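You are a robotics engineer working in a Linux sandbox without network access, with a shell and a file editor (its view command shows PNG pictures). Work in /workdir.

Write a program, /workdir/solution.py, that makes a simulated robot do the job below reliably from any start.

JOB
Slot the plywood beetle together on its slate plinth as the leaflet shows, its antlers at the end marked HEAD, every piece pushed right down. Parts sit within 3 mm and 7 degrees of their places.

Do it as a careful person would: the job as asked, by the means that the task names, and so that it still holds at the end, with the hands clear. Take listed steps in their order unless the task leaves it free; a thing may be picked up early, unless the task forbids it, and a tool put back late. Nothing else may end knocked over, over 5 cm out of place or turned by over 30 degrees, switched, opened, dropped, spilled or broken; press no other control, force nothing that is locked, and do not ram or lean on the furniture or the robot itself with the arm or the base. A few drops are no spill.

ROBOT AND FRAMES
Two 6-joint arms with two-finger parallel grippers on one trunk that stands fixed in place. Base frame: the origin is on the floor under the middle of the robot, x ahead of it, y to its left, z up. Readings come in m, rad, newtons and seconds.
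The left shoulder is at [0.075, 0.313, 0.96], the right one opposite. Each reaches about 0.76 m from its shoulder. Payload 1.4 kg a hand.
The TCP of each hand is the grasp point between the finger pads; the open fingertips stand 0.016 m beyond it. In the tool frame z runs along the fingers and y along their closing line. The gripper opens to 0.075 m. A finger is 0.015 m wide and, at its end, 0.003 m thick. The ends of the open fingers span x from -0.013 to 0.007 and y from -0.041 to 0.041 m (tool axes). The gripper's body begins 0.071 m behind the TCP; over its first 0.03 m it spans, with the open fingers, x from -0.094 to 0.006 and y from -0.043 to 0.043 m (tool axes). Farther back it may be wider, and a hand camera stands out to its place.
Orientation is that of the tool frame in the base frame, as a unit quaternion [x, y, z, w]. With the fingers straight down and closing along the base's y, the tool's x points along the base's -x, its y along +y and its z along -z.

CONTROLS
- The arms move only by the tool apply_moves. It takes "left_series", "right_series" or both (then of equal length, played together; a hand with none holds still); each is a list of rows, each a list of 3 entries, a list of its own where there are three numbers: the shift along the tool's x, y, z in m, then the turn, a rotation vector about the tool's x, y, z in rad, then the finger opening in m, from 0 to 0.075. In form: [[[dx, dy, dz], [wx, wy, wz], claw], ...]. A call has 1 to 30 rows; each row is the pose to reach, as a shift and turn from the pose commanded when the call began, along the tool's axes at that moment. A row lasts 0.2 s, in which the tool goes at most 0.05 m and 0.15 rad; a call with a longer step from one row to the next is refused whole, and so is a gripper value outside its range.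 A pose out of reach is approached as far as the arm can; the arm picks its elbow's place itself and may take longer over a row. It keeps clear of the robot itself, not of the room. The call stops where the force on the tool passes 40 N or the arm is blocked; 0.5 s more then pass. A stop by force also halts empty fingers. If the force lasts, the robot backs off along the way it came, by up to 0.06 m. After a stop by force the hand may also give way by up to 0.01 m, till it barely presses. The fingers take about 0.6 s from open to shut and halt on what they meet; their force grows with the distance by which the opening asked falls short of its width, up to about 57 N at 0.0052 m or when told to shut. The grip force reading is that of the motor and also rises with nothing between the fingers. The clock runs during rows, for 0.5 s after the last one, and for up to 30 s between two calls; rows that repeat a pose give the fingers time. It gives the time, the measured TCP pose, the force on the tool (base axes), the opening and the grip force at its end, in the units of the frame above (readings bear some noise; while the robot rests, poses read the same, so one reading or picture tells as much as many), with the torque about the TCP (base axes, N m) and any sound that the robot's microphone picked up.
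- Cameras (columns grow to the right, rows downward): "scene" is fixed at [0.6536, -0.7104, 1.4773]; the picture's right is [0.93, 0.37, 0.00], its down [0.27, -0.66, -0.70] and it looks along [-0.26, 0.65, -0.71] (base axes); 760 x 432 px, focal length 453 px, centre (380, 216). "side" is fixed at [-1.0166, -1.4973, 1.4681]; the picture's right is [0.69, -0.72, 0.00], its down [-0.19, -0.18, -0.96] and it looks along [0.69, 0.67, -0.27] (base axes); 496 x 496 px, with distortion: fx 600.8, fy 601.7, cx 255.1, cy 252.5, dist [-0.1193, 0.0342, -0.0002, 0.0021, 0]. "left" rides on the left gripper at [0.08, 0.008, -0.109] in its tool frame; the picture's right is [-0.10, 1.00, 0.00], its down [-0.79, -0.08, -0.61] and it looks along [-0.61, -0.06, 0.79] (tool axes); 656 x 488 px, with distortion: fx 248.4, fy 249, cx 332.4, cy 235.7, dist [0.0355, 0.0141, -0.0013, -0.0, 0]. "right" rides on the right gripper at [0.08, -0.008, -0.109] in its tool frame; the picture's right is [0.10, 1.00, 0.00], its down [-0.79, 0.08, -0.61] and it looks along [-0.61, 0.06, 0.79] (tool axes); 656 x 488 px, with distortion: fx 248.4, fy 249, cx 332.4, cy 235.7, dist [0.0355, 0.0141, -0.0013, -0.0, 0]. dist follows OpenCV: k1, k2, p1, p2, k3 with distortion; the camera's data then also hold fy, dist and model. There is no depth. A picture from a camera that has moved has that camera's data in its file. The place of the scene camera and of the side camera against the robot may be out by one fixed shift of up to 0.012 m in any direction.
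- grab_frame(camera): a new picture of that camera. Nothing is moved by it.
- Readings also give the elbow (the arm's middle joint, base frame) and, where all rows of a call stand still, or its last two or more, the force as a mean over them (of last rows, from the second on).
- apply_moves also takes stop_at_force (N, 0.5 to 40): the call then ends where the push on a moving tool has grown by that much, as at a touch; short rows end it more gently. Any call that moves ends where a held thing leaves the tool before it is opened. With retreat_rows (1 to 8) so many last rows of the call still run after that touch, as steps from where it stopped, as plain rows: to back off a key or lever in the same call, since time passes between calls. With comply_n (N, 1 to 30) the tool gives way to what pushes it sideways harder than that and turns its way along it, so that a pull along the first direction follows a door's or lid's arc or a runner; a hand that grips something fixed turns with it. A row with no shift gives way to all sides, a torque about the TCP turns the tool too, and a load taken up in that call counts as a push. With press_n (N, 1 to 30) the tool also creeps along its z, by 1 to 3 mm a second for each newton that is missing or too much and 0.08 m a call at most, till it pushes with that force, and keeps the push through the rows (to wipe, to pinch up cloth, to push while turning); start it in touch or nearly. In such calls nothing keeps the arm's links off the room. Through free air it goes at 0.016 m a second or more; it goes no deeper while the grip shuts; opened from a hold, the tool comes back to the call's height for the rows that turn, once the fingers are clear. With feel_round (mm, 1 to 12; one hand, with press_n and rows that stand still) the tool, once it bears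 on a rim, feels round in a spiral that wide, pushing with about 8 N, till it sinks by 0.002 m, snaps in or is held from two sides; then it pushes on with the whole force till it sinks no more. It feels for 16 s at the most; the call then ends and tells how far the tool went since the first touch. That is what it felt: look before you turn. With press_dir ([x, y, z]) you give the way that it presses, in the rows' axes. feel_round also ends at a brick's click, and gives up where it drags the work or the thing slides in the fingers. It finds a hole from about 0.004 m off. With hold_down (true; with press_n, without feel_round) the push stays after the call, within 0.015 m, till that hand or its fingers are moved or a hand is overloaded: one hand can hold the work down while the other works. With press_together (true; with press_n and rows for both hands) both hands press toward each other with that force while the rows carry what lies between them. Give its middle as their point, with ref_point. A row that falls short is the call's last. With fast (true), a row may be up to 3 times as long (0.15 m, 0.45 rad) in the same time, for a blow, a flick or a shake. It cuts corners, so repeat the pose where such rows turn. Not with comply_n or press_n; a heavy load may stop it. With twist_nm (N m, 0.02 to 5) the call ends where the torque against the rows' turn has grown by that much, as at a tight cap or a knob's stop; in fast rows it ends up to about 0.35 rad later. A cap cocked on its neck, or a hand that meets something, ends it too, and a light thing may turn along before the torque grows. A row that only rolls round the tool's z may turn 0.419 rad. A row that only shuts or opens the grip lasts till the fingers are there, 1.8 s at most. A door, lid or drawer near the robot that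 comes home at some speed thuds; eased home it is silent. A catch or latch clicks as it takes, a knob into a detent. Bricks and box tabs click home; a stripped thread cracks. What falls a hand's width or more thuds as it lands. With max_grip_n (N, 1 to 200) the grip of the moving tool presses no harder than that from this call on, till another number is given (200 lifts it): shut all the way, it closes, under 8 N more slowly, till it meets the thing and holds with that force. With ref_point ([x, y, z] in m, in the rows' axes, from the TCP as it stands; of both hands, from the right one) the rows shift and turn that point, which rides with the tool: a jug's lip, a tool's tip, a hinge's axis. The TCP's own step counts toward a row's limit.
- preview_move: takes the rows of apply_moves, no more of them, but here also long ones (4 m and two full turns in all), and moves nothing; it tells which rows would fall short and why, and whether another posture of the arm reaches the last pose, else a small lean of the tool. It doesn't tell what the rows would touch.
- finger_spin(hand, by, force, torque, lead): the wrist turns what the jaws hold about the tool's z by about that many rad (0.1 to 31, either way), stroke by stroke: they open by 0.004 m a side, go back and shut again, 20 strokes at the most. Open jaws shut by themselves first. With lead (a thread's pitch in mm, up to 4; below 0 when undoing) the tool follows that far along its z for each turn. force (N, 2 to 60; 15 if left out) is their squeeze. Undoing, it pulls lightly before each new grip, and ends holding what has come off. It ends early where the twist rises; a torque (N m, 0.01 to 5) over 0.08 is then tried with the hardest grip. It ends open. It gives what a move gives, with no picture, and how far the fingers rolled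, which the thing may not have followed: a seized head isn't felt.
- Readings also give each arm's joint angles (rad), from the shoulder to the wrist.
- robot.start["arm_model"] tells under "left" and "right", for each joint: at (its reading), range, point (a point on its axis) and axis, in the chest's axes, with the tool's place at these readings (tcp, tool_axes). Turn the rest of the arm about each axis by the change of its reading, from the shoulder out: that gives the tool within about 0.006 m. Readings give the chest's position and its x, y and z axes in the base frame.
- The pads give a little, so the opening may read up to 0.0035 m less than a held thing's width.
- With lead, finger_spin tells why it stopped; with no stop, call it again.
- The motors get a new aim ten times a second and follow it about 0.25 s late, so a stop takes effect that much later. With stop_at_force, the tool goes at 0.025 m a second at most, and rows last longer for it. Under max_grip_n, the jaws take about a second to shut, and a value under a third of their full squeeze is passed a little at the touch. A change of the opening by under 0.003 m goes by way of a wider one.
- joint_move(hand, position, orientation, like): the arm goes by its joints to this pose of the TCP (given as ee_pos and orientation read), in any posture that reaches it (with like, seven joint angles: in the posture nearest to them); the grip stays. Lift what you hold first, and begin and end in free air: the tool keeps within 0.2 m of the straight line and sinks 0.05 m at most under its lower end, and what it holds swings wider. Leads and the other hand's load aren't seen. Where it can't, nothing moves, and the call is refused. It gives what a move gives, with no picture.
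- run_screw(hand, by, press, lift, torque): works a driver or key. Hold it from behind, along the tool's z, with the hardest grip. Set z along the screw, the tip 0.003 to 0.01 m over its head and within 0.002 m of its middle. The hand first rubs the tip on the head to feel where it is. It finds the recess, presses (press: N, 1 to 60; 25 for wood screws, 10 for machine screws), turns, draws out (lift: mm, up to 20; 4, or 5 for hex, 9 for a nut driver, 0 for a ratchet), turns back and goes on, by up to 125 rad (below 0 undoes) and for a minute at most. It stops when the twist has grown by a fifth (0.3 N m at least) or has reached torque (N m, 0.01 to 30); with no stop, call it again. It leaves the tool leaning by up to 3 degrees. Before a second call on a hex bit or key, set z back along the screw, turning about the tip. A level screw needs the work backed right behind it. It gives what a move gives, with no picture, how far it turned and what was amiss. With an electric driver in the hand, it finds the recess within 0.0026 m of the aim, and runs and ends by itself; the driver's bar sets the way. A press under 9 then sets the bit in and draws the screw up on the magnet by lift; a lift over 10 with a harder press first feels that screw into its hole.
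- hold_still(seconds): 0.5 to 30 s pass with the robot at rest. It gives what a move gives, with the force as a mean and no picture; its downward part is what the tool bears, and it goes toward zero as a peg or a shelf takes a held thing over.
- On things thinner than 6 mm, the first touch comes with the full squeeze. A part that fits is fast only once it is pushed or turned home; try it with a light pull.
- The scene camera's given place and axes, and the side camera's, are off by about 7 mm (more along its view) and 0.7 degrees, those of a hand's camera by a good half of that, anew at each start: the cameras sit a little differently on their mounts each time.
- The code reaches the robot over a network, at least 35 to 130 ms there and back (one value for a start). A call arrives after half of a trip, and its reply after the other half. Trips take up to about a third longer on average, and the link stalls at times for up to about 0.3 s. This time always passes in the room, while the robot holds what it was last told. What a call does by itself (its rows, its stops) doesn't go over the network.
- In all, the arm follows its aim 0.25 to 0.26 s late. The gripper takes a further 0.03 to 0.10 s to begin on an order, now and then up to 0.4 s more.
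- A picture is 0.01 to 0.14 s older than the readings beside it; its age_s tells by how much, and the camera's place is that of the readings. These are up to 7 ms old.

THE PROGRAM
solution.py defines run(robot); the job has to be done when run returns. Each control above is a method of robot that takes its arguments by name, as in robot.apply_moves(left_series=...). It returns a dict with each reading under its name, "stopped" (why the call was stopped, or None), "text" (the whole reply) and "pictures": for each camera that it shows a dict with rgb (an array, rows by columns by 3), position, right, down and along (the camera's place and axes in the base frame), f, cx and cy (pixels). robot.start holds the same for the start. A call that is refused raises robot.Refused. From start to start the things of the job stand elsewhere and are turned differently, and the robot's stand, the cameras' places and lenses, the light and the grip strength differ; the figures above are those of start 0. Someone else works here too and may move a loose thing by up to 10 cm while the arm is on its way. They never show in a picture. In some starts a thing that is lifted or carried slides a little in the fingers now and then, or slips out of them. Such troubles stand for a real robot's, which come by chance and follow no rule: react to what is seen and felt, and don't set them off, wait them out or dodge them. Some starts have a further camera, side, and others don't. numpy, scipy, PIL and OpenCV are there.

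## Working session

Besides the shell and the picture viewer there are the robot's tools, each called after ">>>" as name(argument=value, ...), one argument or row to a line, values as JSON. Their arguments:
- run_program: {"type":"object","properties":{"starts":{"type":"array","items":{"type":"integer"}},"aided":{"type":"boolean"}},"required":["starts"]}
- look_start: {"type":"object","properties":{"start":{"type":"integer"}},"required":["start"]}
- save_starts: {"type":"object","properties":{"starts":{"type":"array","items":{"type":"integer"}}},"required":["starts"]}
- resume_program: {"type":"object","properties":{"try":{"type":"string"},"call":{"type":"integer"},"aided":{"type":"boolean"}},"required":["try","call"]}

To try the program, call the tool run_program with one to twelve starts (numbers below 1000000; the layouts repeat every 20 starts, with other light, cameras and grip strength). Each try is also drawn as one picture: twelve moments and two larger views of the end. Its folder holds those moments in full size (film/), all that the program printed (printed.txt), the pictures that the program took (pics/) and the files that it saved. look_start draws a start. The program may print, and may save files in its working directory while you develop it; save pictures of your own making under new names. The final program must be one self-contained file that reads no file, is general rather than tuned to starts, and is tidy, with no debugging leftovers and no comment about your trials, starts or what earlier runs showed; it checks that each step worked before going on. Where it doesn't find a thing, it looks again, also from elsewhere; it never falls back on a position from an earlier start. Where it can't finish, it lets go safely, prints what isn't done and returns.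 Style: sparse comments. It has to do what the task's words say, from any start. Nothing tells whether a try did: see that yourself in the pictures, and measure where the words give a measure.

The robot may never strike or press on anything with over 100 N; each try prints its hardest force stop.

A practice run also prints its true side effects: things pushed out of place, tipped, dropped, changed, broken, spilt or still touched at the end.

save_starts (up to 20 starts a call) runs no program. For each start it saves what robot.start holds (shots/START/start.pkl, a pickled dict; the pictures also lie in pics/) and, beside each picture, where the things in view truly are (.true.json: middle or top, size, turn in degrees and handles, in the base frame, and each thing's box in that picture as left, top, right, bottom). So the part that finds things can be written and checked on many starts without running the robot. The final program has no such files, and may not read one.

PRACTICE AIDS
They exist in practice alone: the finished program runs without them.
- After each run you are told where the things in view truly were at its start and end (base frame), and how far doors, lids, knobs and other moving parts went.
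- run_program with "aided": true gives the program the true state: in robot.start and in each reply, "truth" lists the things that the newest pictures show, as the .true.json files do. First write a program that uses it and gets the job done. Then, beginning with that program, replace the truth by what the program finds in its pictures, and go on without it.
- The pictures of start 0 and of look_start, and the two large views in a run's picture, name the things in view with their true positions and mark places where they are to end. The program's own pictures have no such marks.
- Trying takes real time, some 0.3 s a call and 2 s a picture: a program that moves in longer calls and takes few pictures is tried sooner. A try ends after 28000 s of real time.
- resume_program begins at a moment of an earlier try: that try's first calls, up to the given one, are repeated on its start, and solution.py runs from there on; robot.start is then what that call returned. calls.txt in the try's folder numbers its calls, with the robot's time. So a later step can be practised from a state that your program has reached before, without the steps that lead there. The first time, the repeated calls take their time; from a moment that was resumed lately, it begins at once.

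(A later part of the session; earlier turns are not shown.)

```bash
cd /workdir; cat src/k_fitting.py src/m_job.py; cat dev/driver.py
```

```text
CARRIERS = {"leg arch": "plinth", "name plate": "plinth", "spine": "leg arch", "wing case": "large rib"}
HOME = 0.0025


class Fitting:
    """A held piece on its way into its seat."""

    def __init__(self, skills, hand, seat):
        self.skills, self.scene, self.hand, self.piece, self.seat = skills, skills.scene, hand, hand.piece, seat
        self.entry, self.carrier = ENTRY[self.piece.name], CARRIERS.get(self.piece.name, "spine")
        self.eye = hand
        # Beyond the outer legs a plain push would tip the beetle, so there it aims inward.
        self.overhang = max(abs(seat[0, 3]) - LEG_STATIONS[-1] * MM, 0) / 0.042
        self.inward = -np.sign(seat[0, 3]) * self.overhang * self.scene.plinth.pose[:3, 0]

    def target(self):
        """The seat, shifted along with the slots of the pieces that carry it."""
        plinth, seat, shifts = self.scene.plinth, self.seat, []
        for other in self.scene.seated(self.carrier):
            along = seat[:3, 0]
            crossing = seat[:3, 3] + along * ((other.seat[:3, 3] - seat[:3, 3]) @ along) + Z * self.entry * 0.7
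            shifts.append(carry(other.pose @ inv(other.seat), crossing) - carry(plinth.pose, crossing))
        return shifted(plinth.pose @ seat, (np.mean(shifts, 0) if shifts else 0) - 0.0005 * self.inward)

    def goal(self, height):
        return lifted(self.target(), height) @ inv(self.piece.pose) @ self.hand.pose

    def said(self):
        return untwist(inv(self.target()) @ self.piece.pose) / MM

    @property
    def height(self):
        return self.piece.pose[2, 3] - self.target()[2, 3]

    @property
    def aside(self):
        return (self.piece.pose[:3, 3] - self.target()[:3, 3]) * (1, 1, 0)

    @property
    def yaw(self):
        return rotvec(self.piece.pose[:3, :3] @ self.target()[:3, :3].T)[2]

    def run(self):
        self.skills.travel(self.hand, self.goal(self.entry + HOVER))
        self.eye = self.skills.observe(self.hand, self.entry + HOVER)
        level = self.entry
        for attempt in range(14):
            if self.enter(level, attempt):
                if self.drive():
                    return True
                level = min(self.height, self.entry)
        return False

    def enter(self, level, attempt):
        """Come down on the level where the piece may catch; True once it is past."""
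        hand, gentle = self.hand, self.overhang > 0.6
        hand.approach(self.goal(level + 0.014), self.goal(level + 0.003), self.goal(level - (0.006 if gentle else 0.009)))
        note("peck", self.said(), hand.force, hand.drift / MM)
        if self.height < level - 0.004:
            return True
        landed = self.height
        if landed > level + 0.003 or attempt % 3 == 1:
            self.piece.loosen(self.piece.pinch.slide / 2)
            self.skills.look(self.eye)
        self.skills.look(hand)
        note("seen", self.said())
        if self.height < level - 0.003:
            return True
        hand.learn(self.aside, Z * self.yaw)
        return (self.carrier == "plinth" or attempt > 1) and not gentle and self.height < level + 0.003 and self.work(5)

    def work(self, cycles):
        """Twist the piece under a light push until it sinks."""
        level = self.height
        for cycle in range(cycles):
            if np.linalg.norm(self.aside) > 0.003:
                break
            force = (-400 * self.aside).clip(-1, 1) + 3.5 * self.inward - 4 * Z
            swing = (0.035, 0.05, 0.065)[min(cycle, 2)] if self.carrier == "plinth" else 0.03
            self.hand.wiggle(force, self.piece.pose[:3, 3], -self.yaw, swing)
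            note("wiggled", self.said(), self.hand.force)
            if self.height < level - 0.0035:
                self.hand.ease()
                return True
        return False

    def drive(self):
        """Lower the piece along its slot and press it home; True if it is seen to be there."""
        hand, gentle = self.hand, self.overhang > 0.6
        while self.height > (0.008 if gentle else 0.004):
            before = self.height
            if np.linalg.norm(self.aside) > 0.0012:
                hand.learn(0.6 * self.aside)
            hand.go_on(self.goal(max(before - (0.009 if gentle else 0.015), 0.003 if gentle else -0.004)))
            note("down", self.said(), hand.force)
            if before - self.height < 0.0015:
                break
        if self.height < 0.0105 or not gentle:
            self.press()
            if 0.003 < self.height < 0.0105:
                self.press()
        if self.settled():
            return True
        if self.height < 0.0105:
            self.work(2)
            self.press()
            return self.settled()
        self.skills.look(hand)
        return False

    def press(self):
        force = 5.5 * self.inward - (10 - 4 * self.overhang) * Z
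        self.hand.push(force, carry(self.piece.pose, 0.012 * Z), np.clip(self.height, 0, 0.009))
        note("pressed", self.said(), self.hand.force)

    def settled(self):
        self.hand.ease()
        self.piece.loosen(self.piece.pinch.slide / 2)
        self.skills.jostle()
        self.skills.look(self.eye)
        note("seen", self.said())
        return self.height < HOME

    def tow(self, distance):
        """Pull the plinth toward the robot by the leg that stands in it, no harder than it takes."""
        hand, plinth = self.hand, self.scene.plinth
        start, force, done = self.piece.pose, 6, 0
        grasp, lengthwise = inv(start) @ hand.pose, abs(start[0, 0])
        while done < distance - 0.003 and force < 22:
            pull = -force * X - (1 + (0.15 + 0.25 * lengthwise) * force) * Z
            wind = hand.wind(pull, carry(self.piece.pose, (0.01 + 0.018 * lengthwise) * Z))
            aim = hand.nearby([shifted(start, -min(done + 0.008, distance) * X) @ grasp])[0] + wind
            hand.follow(np.linspace(hand.aim, aim, 4)[1:], onward=True)
            before, done = done, start[0, 3] - self.piece.pose[0, 3]
            note("tow", "%.1f %.1f" % (force, done / MM), untwist(inv(start) @ self.piece.pose) / MM, hand.force)
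            force += 0.8 * (done - before < 0.003)
        hand.ease()
        moved = upright(self.piece.pose) @ inv(upright(start)) @ plinth.pose
        moved[2, 3] = plinth.pose[2, 3]
        plinth.put(plinth.parent, inv(plinth.parent.pose) @ moved, spread((5, 5, 0), (0, 0, 2)))
        self.piece.loosen(2 * self.piece.pinch.slide)
        for viewer in (self.eye, hand):
            self.skills.look(viewer)

    def release(self):
        """Let go; True if the piece is then seen to be right down."""
        piece, scene = self.piece, self.scene
        spine = scene.seated("spine") if self.carrier not in ("plinth", "leg arch") else []
        parent, local = (spine[0], inv(spine[0].seat) @ self.seat) if spine else (scene.plinth, self.seat)
        piece.seat = self.seat
        self.skills.let_go(self.hand, "seated", parent, local, SLACK.get(piece.name, RIB_SLACK) + spread((0, 0, 1), 0))
        self.skills.jostle()
        return self.stays()

    def stays(self):
        """Whether the piece is seen right down, from where the hands are or else from better places."""
        for viewer, anew in ((self.eye, False), (self.hand, False), (self.hand.other, True), (self.hand, True)):
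            if anew and not self.skills.watch(viewer, self.piece):
                continue
            match = self.skills.look(viewer, self.piece)
            note("seated?", self.piece.name, self.said(), "%.2f" % match.share(self.piece), match.count(self.piece))
            if match.share(self.piece) > 0.25 and self.height < HOME:
                return True
        note("not seated", self.said())
        return self.height < HOME
TOW = 0.038


class Job(Skills):
    def plan(self, name, seat):
        """The route for the next move toward a seat, and whether it leads there."""
        pieces = [p for p in self.scene.pieces if p.name == name and p.place in ("rack", "loose")]
        pieces = [p for p in pieces if p.place == "loose"] or pieces
        for planner in (direct_route, relay_route):
            routes = [route for route in (planner(self.scene, piece, seat) for piece in pieces) if route]
            if routes:
                return min(routes, key=lambda route: route.cost), planner is direct_route
        raise Stuck(f"the {name} cannot be brought to its seat")

    def fill(self, name, seat):
        """Bring a piece into a seat; where it needs another grasp, it is stood down and taken anew."""
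        for _ in range(7):
            route, direct = self.plan(name, seat)
            note("=====", name, route.hand.side, direct, "cost %.1f lean %.0f tilt %.0f" % (route.cost, route.lean / DEG, np.arcsin(route.grasp[0, 2]) / DEG), route.grasp[:3, 3] / MM, "EDGE %.0f" % (np.arcsin(route.grasp[1, 2]) / DEG) if edgewise(route.grasp) else "")
            if not self.pick(route):
                self.seek(route.piece)
            elif not direct:
                self.set_down(route.hand, route.seat)
            elif self.install(route):
                return
            else:
                aside = relay_route(self.scene, route.piece, seat)
                if not aside:
                    break
                self.set_down(route.hand, aside.seat)
        raise Stuck(f"the {name} does not go in")

    def install(self, route):
        fitting = Fitting(self, route.hand, route.seat)
        if not fitting.run():
            return False
        if not self.scene.seated() and awkward(self.scene):
            fitting.tow(TOW)
            if not (fitting.drive() or fitting.run()):
                return False
        for _ in range(3):
            if fitting.release():
                return True
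            if not self.grasp(route._replace(lean=0)):
                break
            if not (fitting.drive() or fitting.run()):
                return False
        raise Stuck(f"the {route.piece.name} does not stay down")

    def seek(self, piece):
        """Look again, from both hands, for a piece that was missed."""
        for hand in self.hands:
            self.park(hand.other)
            self.watch(hand, piece)
            if self.look(hand, piece).share(piece) > 0.3:
                return
        raise Stuck(f"the {piece.name} is not to be found")

    def build(self):
        if not all(slab.found for slab in self.scene.slabs) and not self.survey():
            raise Stuck("the plinth or a rack is not to be seen")
        for name, seat in sum(STEPS, [])[len(self.scene.seated()):]:
            note("checkpoint", self)
            self.fill(name, seat)
        note("checkpoint", self)
        for hand in self.hands:
            self.park(hand)
import sys; sys.path.insert(0,'/workdir/dev')
from lib import *
RESUME={}
def run(robot):
    robot=Counted(robot);st=int(os.getcwd().split('start')[1].split('_')[0])
    if st in RESUME:
        K,robot.n=load('/workdir/runs/'+RESUME[st],robot)
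    else:
        K=Job(robot)
    try: K.build();print('done')
    except (Stuck,Slipped) as e:
        note('END',repr(e));print(repr(e),len(K.scene.seated()))
        for h in K.hands: K.look(h)
```

```bash
cd /workdir; cat src/i_plan.py
```

```text
TIP, LIFT, HOVER, PLAY = 0.016, 0.016, 0.01, 7 * DEG
STAND_FRONT, STAND_TOP = 0.155, 0.865
RELAY_COST, AWKWARD = 10, 2
LEANS = np.array([0, 3, -3, 6, -6, 9, -9]) * DEG
# How far above its seat a piece first meets what carries it.
ENTRY = {"leg arch": 0.0103, "name plate": 0.0103, "spine": 0.02, "wing case": 0.032, "large rib": 0.042,
         "middle rib": 0.033, "neck shield": 0.03, "tail rib": 0.024, "head piece": 0.024, "antlers": 0.022}


# A way to hold a piece: its width between the pads, the openings to come and to leave with,
# how well the pads fix it, and how it may slide.
Pinch = namedtuple("Pinch", "width wide narrow fixed slide")
FLAT = Pinch(0.006, 0.03, 0.018, spread((1.5, 0.15, 1.5), (0.25, 1.2, 0.25)), spread((1.5, 0, 2.5), (0, 1.5, 0)))
# Holds by the edges leave the hand free to lean, as the far grooves need: the width, the room to
# open, and the middle of the fingertips with their slant in the sheet's plane.
EDGEWISE = {"spine": (21.4, 2.2, [(14, 49.5, 0)]), "large rib": (47.4, 2.6, [(0, 36.5, 0)]),
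            "antlers": (15.6, 9, [(28.6, 45, 26.6), (-28.6, 45, -26.6)])}


def edgewise(grasp):
    return np.abs(grasp[..., 1, 1]) < 0.5


def pinch_of(piece, grasp):
    if not edgewise(grasp):
        return FLAT
    width, room = np.array(EDGEWISE[piece.name][:2]) * MM
    return Pinch(width, width + room, width + room, spread((1, 1.5, 1.5), (2, 1, 1.2)), spread((0.3, 1.5, 2.5), (1.5, 0.3, 0.3)))


def lattice(xs, ys, zs, step):
    axes = [np.linspace(a, b, int((b - a) / step) + 2) for a, b in (xs, ys, zs)]
    points = np.stack(np.meshgrid(*axes), -1).reshape(-1, 3)
    return points[((points == points.min(0)) | (points == points.max(0))).any(1)]


def finger_points():
    points = []
    for z in np.r_[16:-20:-4, -20:-71:-7]:
        t, a, b = (np.interp(-z, -FINGER[:, 0], FINGER[:, k]) for k in (1, 2, 3))
        points += [(x, y, z) for x in np.linspace(min(b, -8), max(a, 7), int((a - b) / 6) + 3) for y in (0, t)]
    return np.array(points) * MM


FINGER_POINTS = finger_points()


@cache
def gripper_points(opening, pad=5):
    finger = FINGER_POINTS + opening / 2 * Y
    body = [lattice((-94, 7 + pad), (-43 - pad, 43 + pad), (-110, -71 + pad / 2), 12),
            lattice((-80, -8), (-36, 36), (-200, -110), 24), lattice((30, 104), (-30, 30), (-145, -92), 16)]
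    return np.vstack([finger, finger * (1, -1, 1), np.vstack(body) * MM])


class Obstacles:
    """The things on the bench as obstacles."""

    def __init__(self, scene, without=(), pad=5):
        self.floor, self.pad = scene.bench.pose[2, 3], pad
        self.top, self.plates = self.floor + 0.03, []
        for piece in scene.pieces:
            if piece.at not in [p.at for p in without] and piece.place not in ("held", "lost"):
                self.add(piece.kind, piece.pose)
        self.boards = [(inv(s.pose), np.array(s.size) * MM / 2, (s.top + 10.5 * (s in scene.racks)) * MM) for s in scene.slabs]
        self.back = max(s.pose[0, 3] + s.size[0] * MM / 2 for s in scene.racks) + 0.02

    def add(self, kind, pose):
        self.plates = self.plates + [(kind, inv(pose), carry(pose, [0, 0, 0.03]))]
        self.top = max(self.top, carry(pose, kind.rim)[:, 2].max())

    def including(self, kind, pose):
        room = copy(self)
        room.add(kind, pose)
        return room

    def clearance(self, points):
        height = points[:, 2] - self.floor
        gap = min(height.min(), 0.03, ((self.back + 0.5 * height - points[:, 0]) * 0.89).min())
        gap = min(gap, np.maximum(points[:, 0] - STAND_FRONT, points[:, 2] - STAND_TOP).min())
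        points = points[points[:, 2] < self.top + 0.03]
        if not len(points):
            return gap
        for T, half, top in self.boards:
            local = carry(T, points)
            gap = min(gap, np.maximum((np.abs(local[:, :2]) - half).max(1), local[:, 2] - top).min())
        return min(gap, self.from_pieces(points))

    def from_pieces(self, points):
        lo, hi, gap = points.min(0), points.max(0), 0.03
        for kind, T, middle in self.plates:
            if np.linalg.norm(middle - middle.clip(lo, hi)) < kind.length * MM / 2 + 0.05:
                gap = min(gap, kind.distance(carry(T, points)).min())
        return gap


@cache
def grasps(name):
    """Tool poses that pinch a standing piece from above, in its frame, and their costs."""
    kind, poses, costs = KINDS[name], [], []
    for tilt in np.arange(-60, 61, 6) * DEG:
        inward, across = np.array([np.sin(tilt), -np.cos(tilt)]), np.array([np.cos(tilt), np.sin(tilt)])
        for offset in np.arange(-130, 131, 4 if kind.length < 200 else 7):
            ray = offset * across + np.arange(-150, 130)[:, None] * inward
            inside = kind.outside(*ray.T) < 0
            for depth in (11, 14, 19, 24) if inside.any() else ():
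                tip = ray[inside.argmax()] + depth * inward
                pad = tip + np.outer([-5, 0, 5] * 3, across) - np.outer(np.repeat([1, 5, 8], 3), inward)
                if (kind.outside(*pad.T) > -0.5).any():
                    continue
                for side in (-1, 1):
                    y, z = side * Y, np.insert(inward, 1, 0)
                    poses.append(frame(np.array([np.cross(y, z), y, z]).T, np.insert(tip, 1, 0) * MM - TIP * z))
                    costs.append((tilt / (25 * DEG)) ** 2 + (pad[4, 0] / 30) ** 2 + (24 - depth) / 8)
    for x, z, tilt in EDGEWISE[name][2] if name in EDGEWISE else ():
        for side in (-1, 1):
            for lean in np.arange(-12, 46, 3) * DEG:
                tips = frame(p=np.array([x, 0, z]) * MM) @ spin(1, np.pi - tilt * DEG) @ spin(2, side * np.pi / 2)
                poses.append(tips @ frame(p=-0.006 * Z) @ spin(1, -lean) @ frame(p=(0.002, 0, 0.006 - TIP)))
                costs.append(7 + (lean / (25 * DEG)) ** 2)
    return np.array(poses), np.array(costs)


def strain(hand, poses, least=0.005):
    """What it costs to hold these poses: infinite beyond the arm's limits, small well inside them."""
    q = hand.tool.joints_for(poses)
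    slack, spare = hand.chain.slack(q), hand.chain.spare(q)
    cost = ((least + 0.015 - spare).clip(0) / 0.007) ** 2 + ((0.3 - slack).clip(0) / 0.2) ** 2
    return np.where((spare > least) & (slack > 0.07), cost, np.inf)


def tipping(lean):
    return np.clip(lean, -PLAY, PLAY)


def leaned(poses, lean):
    """Grasps of a piece that tips over within its play in the groove; the hand leans on by the rest."""
    play = tipping(lean)
    tipped = frame(p=0.004 * Z) @ spin(0, play) @ frame(p=-0.004 * Z) @ poses
    out = spin(0, lean - play) @ tipped
    pads = (0, 0, TIP / 2, 1)
    out[..., 3] += tipped @ pads - out @ pads
    return out


def raised(hand, pose, points, height):
    """Joints for the same pose lifted clear of the bench, drawn in where the arm is too short for that."""
    pose = lifted(pose, max(height - carry(pose, points)[:, 2].min(), 0))
    inward = (hand.chain.root - pose[:3, 3]) * (1, 1, 0)
    q = hand.tool.joints_for(np.array([shifted(pose, inward * k) for k in np.arange(0, 0.5, 0.005)]))
    return q[np.argmax(hand.chain.spare(q) > 0.013)].clip(*(hand.chain.limits + (0.08, -0.08)).T)


def rise_clearance(hand, pose, points, room):
    path = np.linspace(hand.tool.joints_for(pose), raised(hand, pose, points, room.top + 0.02), 6)[:-1]
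    return min(room.clearance(carry(T, points)) for T in hand.tool.pose_for(path))


def way_out(hand, tool, kind, pose, opening, room):
    """Where the open fingers go, within the sheet's plane, to be free of it; None if there is no way."""
    points, grasp, best = gripper_points(opening, room.pad), inv(pose) @ tool, (np.inf, None)
    fingers = carry(grasp, points[:2 * len(FINGER_POINTS)])[:, ::2] / MM
    for angle in [np.arctan2(*-grasp[::2, 2])] if edgewise(grasp) else np.array([0, 25, -25, 50, -50]) * DEG:
        way = np.array([np.sin(angle), np.cos(angle)])
        travel = next((s for s in range(16, 90, 4) if kind.outside(*(fingers + s * way).T).min() > 9), None)
        if travel is None:
            continue
        path = np.array([shifted(tool, pose[:3, ::2][:, :2] @ way * travel * MM * k) for k in (0.33, 0.66, 1)])
        cost = strain(hand, path).max() + travel / 20 + abs(angle)
        if cost < best[0] and min(room.clearance(carry(T, points)) for T in path) > 0.002:
            if rise_clearance(hand, path[-1], points, room.including(kind, pose)) > 0.002:
                best = cost, path[-1]
    return best[1]


def takes(hand, piece):
    """The grasps of a standing piece, each with its cost and the lean of the hand that brings it within reach."""
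    (poses, base), costs = grasps(piece.name), []
    for lean in LEANS:
        tool = piece.pose @ leaned(poses, lean)
        cost = np.maximum(strain(hand, tool), strain(hand, lifted(tool, LIFT))) + (lean / (4.5 * DEG)) ** 2
        costs.append(np.where(edgewise(poses) & (lean != 0), np.inf, cost))
    return poses, base + np.min(costs, 0), LEANS[np.argmin(costs, 0)]


def seat_costs(hand, piece, seat, poses):
    tool = seat @ poses
    return np.maximum(strain(hand, tool, 0.008), strain(hand, lifted(tool, ENTRY[piece.name] + HOVER), 0.008))


def can_pick(hand, piece, grasp, lean, room):
    tool, pinch = piece.pose @ leaned(grasp, lean), pinch_of(piece, grasp)
    load = np.vstack([gripper_points(pinch.width, room.pad), carry(inv(grasp), piece.kind.rim)])
    return (room.clearance(carry(tool, gripper_points(pinch.wide, room.pad))) > 0.003
            and rise_clearance(hand, lifted(tool, LIFT), load, room) > 0.001
            and way_out(hand, tool, piece.kind, piece.pose, pinch.wide, room) is not None)


def can_seat(hand, piece, grasp, seat, room):
    tool, entry, pinch = seat @ grasp, lifted(seat @ grasp, ENTRY[piece.name] + HOVER), pinch_of(piece, grasp)
    closed = gripper_points(pinch.width, room.pad)
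    return (room.clearance(carry(tool, gripper_points(pinch.narrow, room.pad))) > 0.002
            and room.clearance(carry((tool + entry) / 2, closed)) > 0.003
            and rise_clearance(hand, entry, np.vstack([closed, carry(inv(grasp), piece.kind.rim)]), room) > 0.001
            and way_out(hand, tool, piece.kind, seat, pinch.narrow, room) is not None)


def postures(piece, seat):
    """The ways a piece may go into a seat, with their costs; the name plate may lean within its play."""
    leans = (0, -3, 3) if piece.name == "name plate" else (0,)
    return [(abs(lean), seat @ spin(2, flip * np.pi) @ spin(0, lean * DEG))
            for flip in range(1 + piece.kind.symmetric) for lean in leans]


Route = namedtuple("Route", "cost piece hand grasp lean seat")


def direct_route(scene, piece, seat):
    """The cheapest way for one hand to take a standing piece and set it into its seat."""
    routes = []
    for hand in scene.hands:
        poses, picking, leans = takes(hand, piece)
        for extra, way in postures(piece, seat):
            costs = extra + picking + seat_costs(hand, piece, scene.plinth.pose @ way, poses)
            routes += [Route(costs[i], piece, hand, poses[i], leans[i], way) for i in np.flatnonzero(np.isfinite(costs))]
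    found = []
    for extra, pad in ((0, 5), (6, 0)):
        room = Obstacles(scene, [piece], pad)
        for route in sorted(routes, key=lambda r: r.cost)[:4000]:
            if found and route.cost + extra > found[0].cost:
                break
            if (can_seat(route.hand, piece, route.grasp, scene.plinth.pose @ route.seat, room)
                    and can_pick(route.hand, piece, route.grasp, route.lean, room)):
                found = [route._replace(cost=route.cost + extra)]
    return found[0] if found else None


def awkward(scene):
    """Whether some seat is within easy reach of neither hand."""
    for name, seat in sum(STEPS, []):
        piece = next(p for p in scene.pieces if p.name == name)
        poses, costs = grasps(name)
        best = min((costs + seat_costs(hand, piece, scene.plinth.pose @ way, poses)).min()
                   for hand in scene.hands for _, way in postures(piece, seat))
        if best > AWKWARD:
            return True
    return False


def ground(scene, points):
    """The height of whatever lies flat under these points; nan where the bench may end."""
    corners = np.vstack([carry(rack.pose, rack.solid.corners) for rack in scene.racks])
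    known = ((points > corners.min(0) - (0.025, 0, 0)) & (points < corners.max(0)))[..., :2].all(-1)
    height = np.zeros(known.shape)
    rails = [[(x, y, 19.4, length) for _, x, y, length in grooves] for _, grooves in RACKS]
    for slab, uneven in zip(scene.slabs, rails + [HOLES]):
        local = carry(inv(slab.pose), points)[..., :2] / MM
        height[(np.abs(local) < np.array(slab.size) / 2).all(-1)] = slab.top
        for x, y, *size in uneven:
            height[(np.abs(local - (x, y)) < np.array(size) / 2).all(-1)] = np.nan
    return np.where(known, scene.bench.pose[2, 3] + height * MM, np.nan)


def free_spots(scene, piece, room):
    """Upright poses with level ground all round the piece's foot: on the bench, between rails or on the plinth."""
    right, left = sorted(rack.pose[1, 3] for rack in scene.racks)
    front = min(rack.pose[0, 3] - rack.size[0] * MM / 2 for rack in scene.racks)
    spots = [frame(turn(Z * yaw), (x, y, room.floor)) for x in np.arange(front - 0.01, front + 0.16, 0.01)
             for y in np.arange(right + 0.1, left - 0.1, 0.02) for yaw in np.arange(12) * np.pi / 12]
    for rack, (_, grooves) in zip(scene.racks, RACKS):
        lanes = {(a[1] + b[1]) / 2 for a, b in zip(grooves, grooves[1:]) if a[2] == b[2]}
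        spots += [rack.pose @ frame(turn(Z * np.pi / 2), (x * MM, y, 0)) for x in sorted(lanes) for y in np.arange(-0.1, 0.1, 0.01)]
    spots += [scene.plinth.pose @ frame(p=(x, y, 0)) for x in np.arange(-0.1, 0.1, 0.008) for y in (-0.071, 0.071)]
    half = np.abs(piece.kind.outline[piece.kind.outline[:, 1] < 12, 0]).max() + 8
    foot = lattice((-half, half), (-13, 13), (0, 0), 6) * MM
    spots = np.array(spots)
    heights = ground(scene, np.array([carry(spot, foot) for spot in spots]))
    spots[:, 2, 3] = heights[:, 0]
    spots = spots[np.ptp(heights, axis=1) < 0.001]
    around = piece.kind.rim[::3] * (1, 4, 1)
    spots = np.array([spot for spot in spots if room.from_pieces(carry(spot, around)) > 0.01]).reshape(-1, 4, 4)
    return np.concatenate([spots, spots @ spin(2, np.pi)])


def cheapest(costs, count=None):
    return np.argsort(costs)[:np.isfinite(costs).sum()][:count]


def varied(poses, costs, test):
    """For each slant of the hand, the cheapest grasp that passes a test."""
    slants = defaultdict(list)
    for i in cheapest(costs):
        slants[tuple(poses[i, :3, 1:3].round(3).flat)].append(i)
    return [i for group in slants.values() for i in islice(filter(test, group[:30]), 1)]


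def relay_route(scene, piece, seat):
    """A route to a spot on level ground from which the piece can be taken anew and set into its seat."""
    room, (poses, base) = Obstacles(scene, [piece], 0), grasps(piece.name)
    spots, first, second = free_spots(scene, piece, room), [], []
    for hand in scene.hands:
        if hand.piece is piece:
            first = [Route(0, piece, hand, inv(piece.pose) @ hand.pose, 0, None)]
        elif piece.place != "held":
            _, costs, leans = takes(hand, piece)
            first += [Route(costs[i], piece, hand, poses[i], leans[i], None)
                      for i in varied(poses, costs, lambda i: can_pick(hand, piece, poses[i], leans[i], room))]
        for extra, way in postures(piece, seat):
            costs = extra + base + seat_costs(hand, piece, scene.plinth.pose @ way, poses)
            second += [Route(costs[i], piece, hand, poses[i], 0, way)
                       for i in varied(poses, costs, lambda i: can_seat(hand, piece, poses[i], scene.plinth.pose @ way, room))]
    if not (first and second and len(spots)):
        return None
    a, b = (np.array([r.cost + seat_costs(r.hand, piece, spots, r.grasp) for r in routes]).T for routes in (first, second))
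    total, there = a.min(1) + b.min(1) + 60 * (scene.racks[0].pose[0, 3] - 0.08 - spots[:, 0, 3]).clip(0), copy(piece)
    for k in cheapest(total, 150):
        there.pose = spots[k]
        if any(can_pick(second[i].hand, there, second[i].grasp, 0, room) for i in cheapest(b[k], 3)):
            for i in cheapest(a[k], 3):
                if can_seat(first[i].hand, piece, first[i].grasp, spots[k], room):
                    return first[i]._replace(cost=total[k] + RELAY_COST, seat=spots[k])
    return None


def resting_spot(scene, hand):
    """Any spot where a hand can stand the piece that it holds."""
    piece, room = hand.piece, Obstacles(scene, pad=0)
    spots, grasp = free_spots(scene, piece, room), inv(piece.pose) @ hand.pose
    costs = seat_costs(hand, piece, spots, grasp) + np.linalg.norm(spots[:, :3, 3] - piece.pose[:3, 3], axis=1)
    return next((spots[k] for k in cheapest(costs) if can_seat(hand, piece, grasp, spots[k], room)), None)


def lookouts(hand, other, room, kind, pose, drop):
    """Joint angles from which a hand sees a piece face on, now and once it has sunk by drop; the best first."""
    rng = np.random.default_rng(1)
    q = rng.uniform((-1.3, -2.4, 0.3, 0.5, -0.7, -1.8), (1.3, -0.2, 2.4, 1.7, 0.7, 1.8), (40000, 6))
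    q[:, 3] -= q[:, 1] + q[:, 2]
    q = np.vstack([hand.q, q[hand.chain.slack(q) > 0.15]])
    cameras = hand.tool.pose_for(q) @ inv(hand.pose) @ hand.camera.pose
    reach = 0.4 * kind.length * MM
    rays = carry(pose, [(-reach, 0, 0), (reach, 0, 0), (0, 0, 0.03), (0, 0, -drop)]) - cameras[:, None, :3, 3]
    local = rays @ cameras[:, :3, :3]
    u, v = np.abs(local[..., 0]) / local[..., 2], local[..., 1] / local[..., 2]
    free = (local[..., 2] > 0.1) & (u < 1.0) & (v > -0.75) & ((v < -0.12) | ((u > 0.5) & (v < 0.15)))
    ray = rays.mean(1)
    distance = np.linalg.norm(ray, axis=1)
    facing, dip = np.abs(ray @ pose[:3, 1]) / distance, -ray[:, 2] / distance
    balls, radii = hand.balls(q)
    roomy = (balls[:, 8:, 0] - radii[8:]).min(1) > STAND_FRONT - 0.02
    fit = np.flatnonzero(free.all(1) & (facing > 0.3) & (dip > 0.2) & roomy)
    cost = (distance / 0.2) ** 2 / facing + 4 * (dip - 0.5) ** 2
    cost[0] *= 0.7
    rim = carry(pose, kind.rim[np.linspace(0, len(kind.rim) // 2, 20).astype(int)]) - drop * Z
    cost = cost[fit] / (0.03 + in_sight(cameras[fit, :3, 3], rim, room, other, drop).mean(1))
    cost += 0.3 * np.abs(q[fit] - hand.q).max(1)
    return q[fit[np.argsort(cost)]], np.sort(cost)


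def in_sight(eyes, points, room, hand, drop):
    """Which points each eye sees past the pieces and past an arm that has sunk by drop."""
    rays = points - eyes[:, None]
    seen = np.ones(rays.shape[:2], bool)
    for kind, T, _ in room.plates:
        a, d = carry(T, eyes)[:, None], rays @ T[:3, :3].T
        t = -a[..., 1] / (d[..., 1] + 1e-9)
        hit = (a + t.clip(0, 1)[..., None] * d) / MM
        seen &= (t < 0) | (t > 0.98) | (kind.outside(hit[..., 0], hit[..., 2]) > 0)
    for middle, radius in zip(*(np.delete(a, 9, 0) for a in hand.balls(hand.q))):
        to = (middle - drop * Z - eyes)[:, None]
        t = ((to * rays).sum(-1) / (rays ** 2).sum(-1)).clip(0, 1)
        seen &= np.linalg.norm(to - t[..., None] * rays, axis=-1) > 0.8 * radius
    return seen
```

```bash
cd /workdir; cat src/e_kit.py src/h_scene.py
```

```text
# The kit, in mm. A piece's frame: x along it, y through the sheet, z up from its lower edge.
SLOT, CHAMFER, HALF = 3.3, 1.6, 3
BENCH_HEIGHT = 0.74
FIELD = 40
PLINTH_TOP, HOLE_DEPTH, BOARD_TOP = 12, 10.3, 6
LEG_STATIONS = (-70, -14, 70)
BENCH, BURNT, BIRCH, GRIPPER = (165, 170, 160), (95, 62, 40), (225, 195, 140), (55, 50, 48)
SLATE, HOLE, BOARD = (128, 125, 130), (15, 15, 18), (190, 150, 95)


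def slot(x, mouth, floor):
    lip = mouth + np.sign(floor - mouth) * CHAMFER
    half = [(SLOT, floor), (SLOT, lip), (SLOT + CHAMFER, mouth)]
    return [(x - u, z) for u, z in half[::-1]] + [(x + u, z) for u, z in half]


def mirrored(half):
    return half + [(-x, z) for x, z in half[::-1] if x]


def dome(a, b, notch=()):
    arc = [(a * np.cos(t), 8 + b * np.sin(t)) for t in np.arange(8) * np.pi / 16]
    if notch:
        arc = [p for p in arc if p[0] > notch[0][0] + 1] + notch + [p for p in arc if p[0] < notch[-1][0] - 1]
    return mirrored(slot(0, 0, 12)[3:] + [(a - 3, 0)] + arc + [(0, 8 + b)])


def spine_outline():
    mouths = (44, 46, 52, 55, 62, 64, 62, 55, 46)
    below = [p for x in LEG_STATIONS for p in slot(x, 0, 10)]
    above = [p for i, mouth in enumerate(mouths) for p in slot(28 * i - 112, mouth, 34)]
    return [(-108, 0)] + below + [(104, 0), (126, 22), (124, 40)] + above[::-1] + [(-126, 36), (-124, 14)]


class Kind:
    def __init__(self, outline, colour, spots=(), symmetric=True):
        self.outline, self.symmetric = np.array(outline, float), symmetric
        self.height = self.outline[:, 1].max()
        solid = Solid().prism(outline, 1, -HALF, HALF, colour, BURNT)
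        ring = np.exp(0.2j * np.pi * np.arange(10))
        for x, z, radius, tint in spots:
            for sign in (-1, 1):
                solid.patch(np.c_[x + radius * ring.real, z + radius * ring.imag], 1, sign * HALF, sign, tint)
        self.solid = solid.done()
        self.length = np.ptp(self.outline[:, 0])
        mask = np.zeros((2 * (70 + 2 * FIELD), 2 * (260 + 2 * FIELD)), np.uint8)
        cv2.fillPoly(mask, [np.round(32 * (self.outline + (130 + FIELD, FIELD))).astype(np.int32)], 1, shift=4)
        self.field = (cv2.distanceTransform(1 - mask, cv2.DIST_L2, 5) - cv2.distanceTransform(mask, cv2.DIST_L2, 5)) / 2
        rim = np.vstack([np.linspace(a, b, int(np.linalg.norm(b - a) / 4) + 1, endpoint=False)
                         for a, b in zip(self.outline, np.roll(self.outline, -1, 0))])
        self.rim = np.vstack([np.insert(rim, 1, y, 1) for y in (-HALF, HALF)]) * MM

    def outside(self, x, z):
        """Signed distance from the outline, in mm."""
        i = np.clip(2 * (z + FIELD) + 0.5, 0, self.field.shape[0] - 1).astype(int)
        j = np.clip(2 * (x + 130 + FIELD) + 0.5, 0, self.field.shape[1] - 1).astype(int)
        return self.field[i, j]

    def distance(self, points):
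        x, y, z = points.T / MM
        a, b = self.outside(x, z), np.abs(y) - HALF
        return (np.hypot(a.clip(0), b.clip(0)) + np.maximum(a, b).clip(None, 0)) * MM


KINDS = {
    "leg arch": Kind(mirrored([(24, 30), (46, 40), (55, 12), (55, 1.6), (56.6, 0), (65.4, 0), (67, 1.6), (67, 12),
                               (54, 57), (22, 50)] + slot(0, 50, 40)[:2:-1]), (62, 44, 32)),
    "spine": Kind(spine_outline(), BIRCH, symmetric=False),
    "large rib": Kind(dome(52, 48, slot(27, 45.8, 32)[:2:-1] + slot(27, 51.3, 32)[2::-1]), (200, 60, 35)),
    "middle rib": Kind(dome(40, 39), (225, 135, 35)),
    "neck shield": Kind(dome(36, 37), (58, 48, 40)),
    "tail rib": Kind(dome(26, 30), (60, 105, 185)),
    "antlers": Kind(mirrored(slot(0, 0, 12)[3:] + [(16, 0), (20, 16), (33, 28), (37, 46), (29, 62), (17, 69), (26, 52),
                                                   (18, 49), (25, 42), (21, 34), (12, 36)]), BIRCH),
    "head piece": Kind(dome(24, 30), (85, 140, 60), [(x, 24, 5.5, (225, 220, 205)) for x in (-11, 11)]),
    "wing case": Kind(mirrored(slot(0, 0, 12)[3:] + slot(28, 0, 12) + [(48, 0), (47, 22), (36, 38), (16, 46)]),
                      (200, 55, 30), [(x, z, 4.7, (45, 25, 20)) for x, z in mirrored([(29, 23), (9.6, 34), (0, 21)])]),
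    "name plate": Kind(mirrored([(33.4, 0), (35, 1.6), (35, 34), (31, 38)]), BIRCH),
}

# Each rack: the size of its board, and per groove the piece, its middle and the length of the rails.
RACKS = [
    ((270, 262), [("leg arch", x, 54, 145) for x in (-110, -40, 30)] + [("spine", 105, -1, 200)]
     + [("name plate", -110, -81, 75)] + [("wing case", x, -81, 90) for x in (-40, 30)]),
    ((270, 235), [("middle rib", x, -52.5, 80) for x in (-110, -55)] + [("large rib", x, -52.5, 80) for x in (0, 55, 110)]
     + [(name, x, 67.5, 56) for name, x in (("head piece", -85), ("tail rib", -20), ("neck shield", 45), ("antlers", 110))]),
]


def seat(x, y, z, across):
    return frame(turn(Z * np.pi / 2 * across), np.array([x, y, PLINTH_TOP - HOLE_DEPTH + z]) * MM)


# The leaflet's steps: every piece with its seat on the plinth, whose HEAD end is at -x.
STEPS = [
    [("leg arch", seat(x, 0, 0, True)) for x in sorted(LEG_STATIONS, key=abs)],
    [("spine", seat(0, 0, 30, False))],
    [("large rib", seat(x, 0, 52, True)) for x in (0, 28, 56)],
    [("middle rib", seat(x, 0, 52, True)) for x in (-28, 84)],
    [("neck shield", seat(-56, 0, 52, True)), ("tail rib", seat(112, 0, 52, True))],
    [("antlers", seat(-112, 0, 52, True)), ("head piece", seat(-84, 0, 52, True))],
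    [("wing case", seat(28, y, 72, False)) for y in (-27, 27)],
    [("name plate", seat(28, -71, 0, False))],
]
PLINTH_SIZE = (260, 170)
HOLES = [(x, y, 7, 13.2) for x in LEG_STATIONS for y in (-61, 61)] + [(28, -71, 71, 7)]


def centred(x, y, length, width):
    return (x - length / 2, x + length / 2), (y - width / 2, y + width / 2)


def plinth_solid():
    solid = Solid().box(*centred(0, 0, *PLINTH_SIZE), (0, PLINTH_TOP), SLATE, (95, 92, 97))
    for hole in HOLES:
        solid.patch(rectangle(*centred(*hole)), 2, PLINTH_TOP, 1, HOLE)
    return solid.done()


def rack_solid(size, grooves):
    solid = Solid().box(*centred(0, 0, *size), (0, BOARD_TOP), BOARD, (150, 115, 70))
    for _, x, y, length in grooves:
        for side in (-6.7, 6.7):
            solid.box(*centred(x + side, y, 6, length), (BOARD_TOP, BOARD_TOP + 10.3), (205, 170, 115), (165, 130, 80))
    return solid.done()


# Sections of a finger along the tool's z: its thickness and its extent in x.
FINGER = np.array([(16, 3.1, 5.9, -4.4), (4, 4, 7.4, -15.7), (-16, 5.4, 10, -28.7), (-58, 16.6, 15.4, -54.9),
                   (-70, 16, 17, -69)])


def finger_solid(side, pad=0.0):
    rings = [[(a + pad, 0, z), (a + pad, side * (t + pad), z), (b - pad, side * (t + pad), z), (b - pad, 0, z)]
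             for z, t, a, b in FINGER + np.outer(np.arange(len(FINGER)) == 0, (pad, 0, 0, 0))]
    return Solid().loft(rings, GRIPPER).done()
IN_GROOVE = spread((0.7, 0.3, 0.1), (0.8, 0.1, 0.2))
ANYWHERE = spread((40, 40, 0), (0, 0, 6))


class Piece(Node):
    def __init__(self, rack, name, x, y):
        self.kind, self.place, self.seat, self.pinch = KINDS[name], "rack", None, None
        local = frame(turn(-Z * np.pi / 2), np.array([x, y, BOARD_TOP]) * MM)
        super().__init__(rack.belief, rack, local, IN_GROOVE, self.kind.solid, name)


class Slab(Node):
    """A board that lies on the bench; marks are its rectangles with their inner and outer colour."""

    def __init__(self, bench, name, solid, size, top, marks):
        super().__init__(bench.belief, bench, np.eye(4), ANYWHERE, solid, name)
        self.size, self.top, self.marks, self.found = size, top, marks, False


class Scene:
    def __init__(self, robot):
        self.belief = Belief()
        self.hands = [Hand(robot, self.belief, side) for side in ("left", "right")]
        self.hands[0].other, self.hands[1].other = self.hands[::-1]
        self.bench = Node(self.belief, self.belief.room, frame(p=BENCH_HEIGHT * Z), spread((0, 0, 10), 0),
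                          Solid().box((0, 1200), (-1000, 1000), (-30, 0), BENCH).done())
        self.plinth = Slab(self.bench, "plinth", plinth_solid(), PLINTH_SIZE, PLINTH_TOP,
                           [([(0, 0, *PLINTH_SIZE)], SLATE, BENCH), (HOLES, HOLE, SLATE)])
        self.racks = [Slab(self.bench, "rack", rack_solid(size, grooves), size, BOARD_TOP, [([(0, 0, *size)], BOARD, BENCH)])
                      for size, grooves in RACKS]
        self.pieces = [Piece(rack, *groove[:3]) for rack, (_, grooves) in zip(self.racks, RACKS) for groove in grooves]
        self.slabs = self.racks + [self.plinth]

    def on(self, slab):
        return [slab] + [p for p in self.pieces if slab in (p.parent, p.parent.parent)]

    def seated(self, name=None):
        return [p for p in self.pieces if p.place == "seated" and name in (None, p.name)]

    def things(self):
        return [b for slab in self.slabs if slab.found for b in self.on(slab)] + \
               [p for p in self.pieces if p.place in ("held", "loose")]

    def bodies(self, things):
        return things + [b for hand in self.hands for b in hand.masks + [hand.palm]] + [self.bench]

    def picture(self, hand):
        hand.call("hold_still", seconds=0.5)
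        return View(hand.robot.grab_frame(camera=hand.side)["pictures"][hand.side])

    def best_match(self, view, hand, wanted, starts, blur=10.0, bodies=None):
        bodies = bodies or self.bodies(list(dict.fromkeys(self.things() + wanted)))
        matches = [self.belief.match(view, hand.camera, bodies, wanted, start, blur) for start in starts]
        return max(matches, key=lambda match: match.score)

    def fit_fingers(self, view, hand):
        """Find where the camera truly sits on the hand."""
        starts = [self.belief.x.copy() for _ in range(5)]
        for start, depth in zip(starts, np.linspace(-1.6, 1.6, 5)):
            start[hand.camera.at.start + 2] += depth * hand.camera.sd[2]
        match = self.best_match(view, hand, hand.fingers, starts, bodies=hand.fingers + [hand.palm])
        if match.share(*hand.fingers) > 0.4:
            self.belief.accept(match)

    def outlines(self, view, hand, slab, count=3):
        """Rough poses of a slab, by matching its marks in the picture laid flat on the bench."""
        cell, coarse, margin = 0.002, 3, 32
        xs, ys = np.arange(0.1, 0.88, cell), np.arange(-0.6, 0.6, cell)
        grid = np.stack(np.broadcast_arrays(xs[:, None], ys, self.bench.pose[2, 3] + slab.top * MM), -1)
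        view.pose = hand.camera.pose
        local = carry(inv(view.pose), grid)
        local[..., 2] = local[..., 2].clip(NEAR)
        uv = view.project(local)
        covered = view.render([b for h in self.hands for b in h.masks + [h.palm]])[0] > 0
        covered = cv2.remap(cv2.dilate(covered.astype(np.uint8), np.ones((7, 7))), uv.astype(np.float32), None, 0)
        valid = view.inside(uv, 4) & (covered == 0)
        tone = cv2.GaussianBlur(tone_of(255 * view.sample(uv) ** (1 / GAMMA)), (0, 0), 0.8)
        slope = np.array(np.gradient(tone, axis=(0, 1)))
        size = np.sqrt((slope ** 2).sum((0, 3))) + 1e-6
        sides = 24
        yaws = np.arange(90) * 4 * DEG
        votes = np.zeros((len(yaws), len(xs[::coarse]), len(ys[::coarse])), np.float32)
        for rectangles, inner, outer in slab.marks:
            want = tone_of(np.array(inner, float)) - tone_of(np.array(outer, float))
            strength = np.linalg.norm(want)
            gx, gy = slope @ (want / strength)
            maps = []
            for angle in np.arange(sides) * 2 * np.pi / sides:
                along = -(gx * np.cos(angle) + gy * np.sin(angle))
                vote = (along / size).clip(0) ** 3 * (along / (0.12 * strength)).clip(0, 1)
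                vote = cv2.blur(cv2.dilate(np.where(valid, vote, 0.25).astype(np.float32), np.ones((5, 5))), (3, 3))
                maps.append(np.pad(vote[::coarse, ::coarse], margin))
            points = np.vstack([rim_points(*r) for r in rectangles])
            for vote, yaw in zip(votes, yaws):
                shifts = np.round(points[:, :2] @ turn(Z * yaw)[:2, :2].T / (cell * coarse)).astype(int) + margin
                facing = np.round((points[:, 2] + yaw) * sides / (2 * np.pi)).astype(int) % sides
                for (i, j), k in zip(shifts, facing):
                    vote += maps[k][i:i + vote.shape[0], j:j + vote.shape[1]] / (len(points) * len(slab.marks))
        found = []
        for _ in range(count):
            k, i, j = np.unravel_index(votes.argmax(), votes.shape)
            place = [xs[i * coarse], ys[j * coarse], self.bench.pose[2, 3]]
            found += [(votes[n, i, j], frame(turn(Z * yaws[n]), place)) for n in (k, k - len(yaws) // 2)]
            votes[np.abs(np.sin(yaws - yaws[k])) < 0.3, max(i - 5, 0):i + 6, max(j - 5, 0):j + 6] = 0
        return found

    def locate(self, view, hand, slab, outlines):
        """Try the rough poses of a slab with the full model; True if one of them holds."""
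        belief, group, best = self.belief, self.on(slab), None
        kept = belief.x.copy(), belief.P.copy(), slab.local
        for vote, pose in outlines:
            if not slab.found:
                slab.put(self.bench, inv(self.bench.pose) @ pose, ANYWHERE)
            match = self.best_match(view, hand, group, [belief.supposing(hand.camera, slab, pose)], 8.0)
            match.score += 150 * (vote - 0.5) * (slab is self.plinth)
            if best is None or match.score > best[0].score:
                best = match, slab.local
        if best and best[0].share(*group) > (0.33 if slab is self.plinth else 0.4) and best[0].score > 50:
            slab.local, slab.found = best[1], True
            belief.accept(best[0])
            return True
        belief.x, belief.P, slab.local = kept
        belief.refresh()
        return False

    def search(self, view, hand):
        """Look for every slab in a picture whose camera may still be far off."""
        todo, seen = list(self.slabs), []
        while todo:
            outlines = {slab: self.outlines(view, hand, slab) for slab in todo}
            for slab in sorted(todo, key=lambda s: -outlines[s][0][0]):
                todo.remove(slab)
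                if self.locate(view, hand, slab, [o for o in outlines[slab] if o[0] > 0.42]):
                    seen.append(slab)
                    break
        return seen


def tone_of(colour):
    tone = np.log(colour + 12)
    return tone - 0.4 * tone.mean(-1, keepdims=True)


def rim_points(x, y, length, width):
    """Points round a rectangle, in m, each with the direction of its outward normal."""
    points = []
    for k, (out, span) in enumerate([(length, width), (width, length)] * 2):
        n = max(round(span / 14), 1)
        for along in (np.arange(n) + 0.5) / n - 0.5:
            p = complex(x, y) + complex(out / 2, along * span) * 1j ** k
            points.append((p.real * MM, p.imag * MM, k * np.pi / 2))
    return np.array(points)
```

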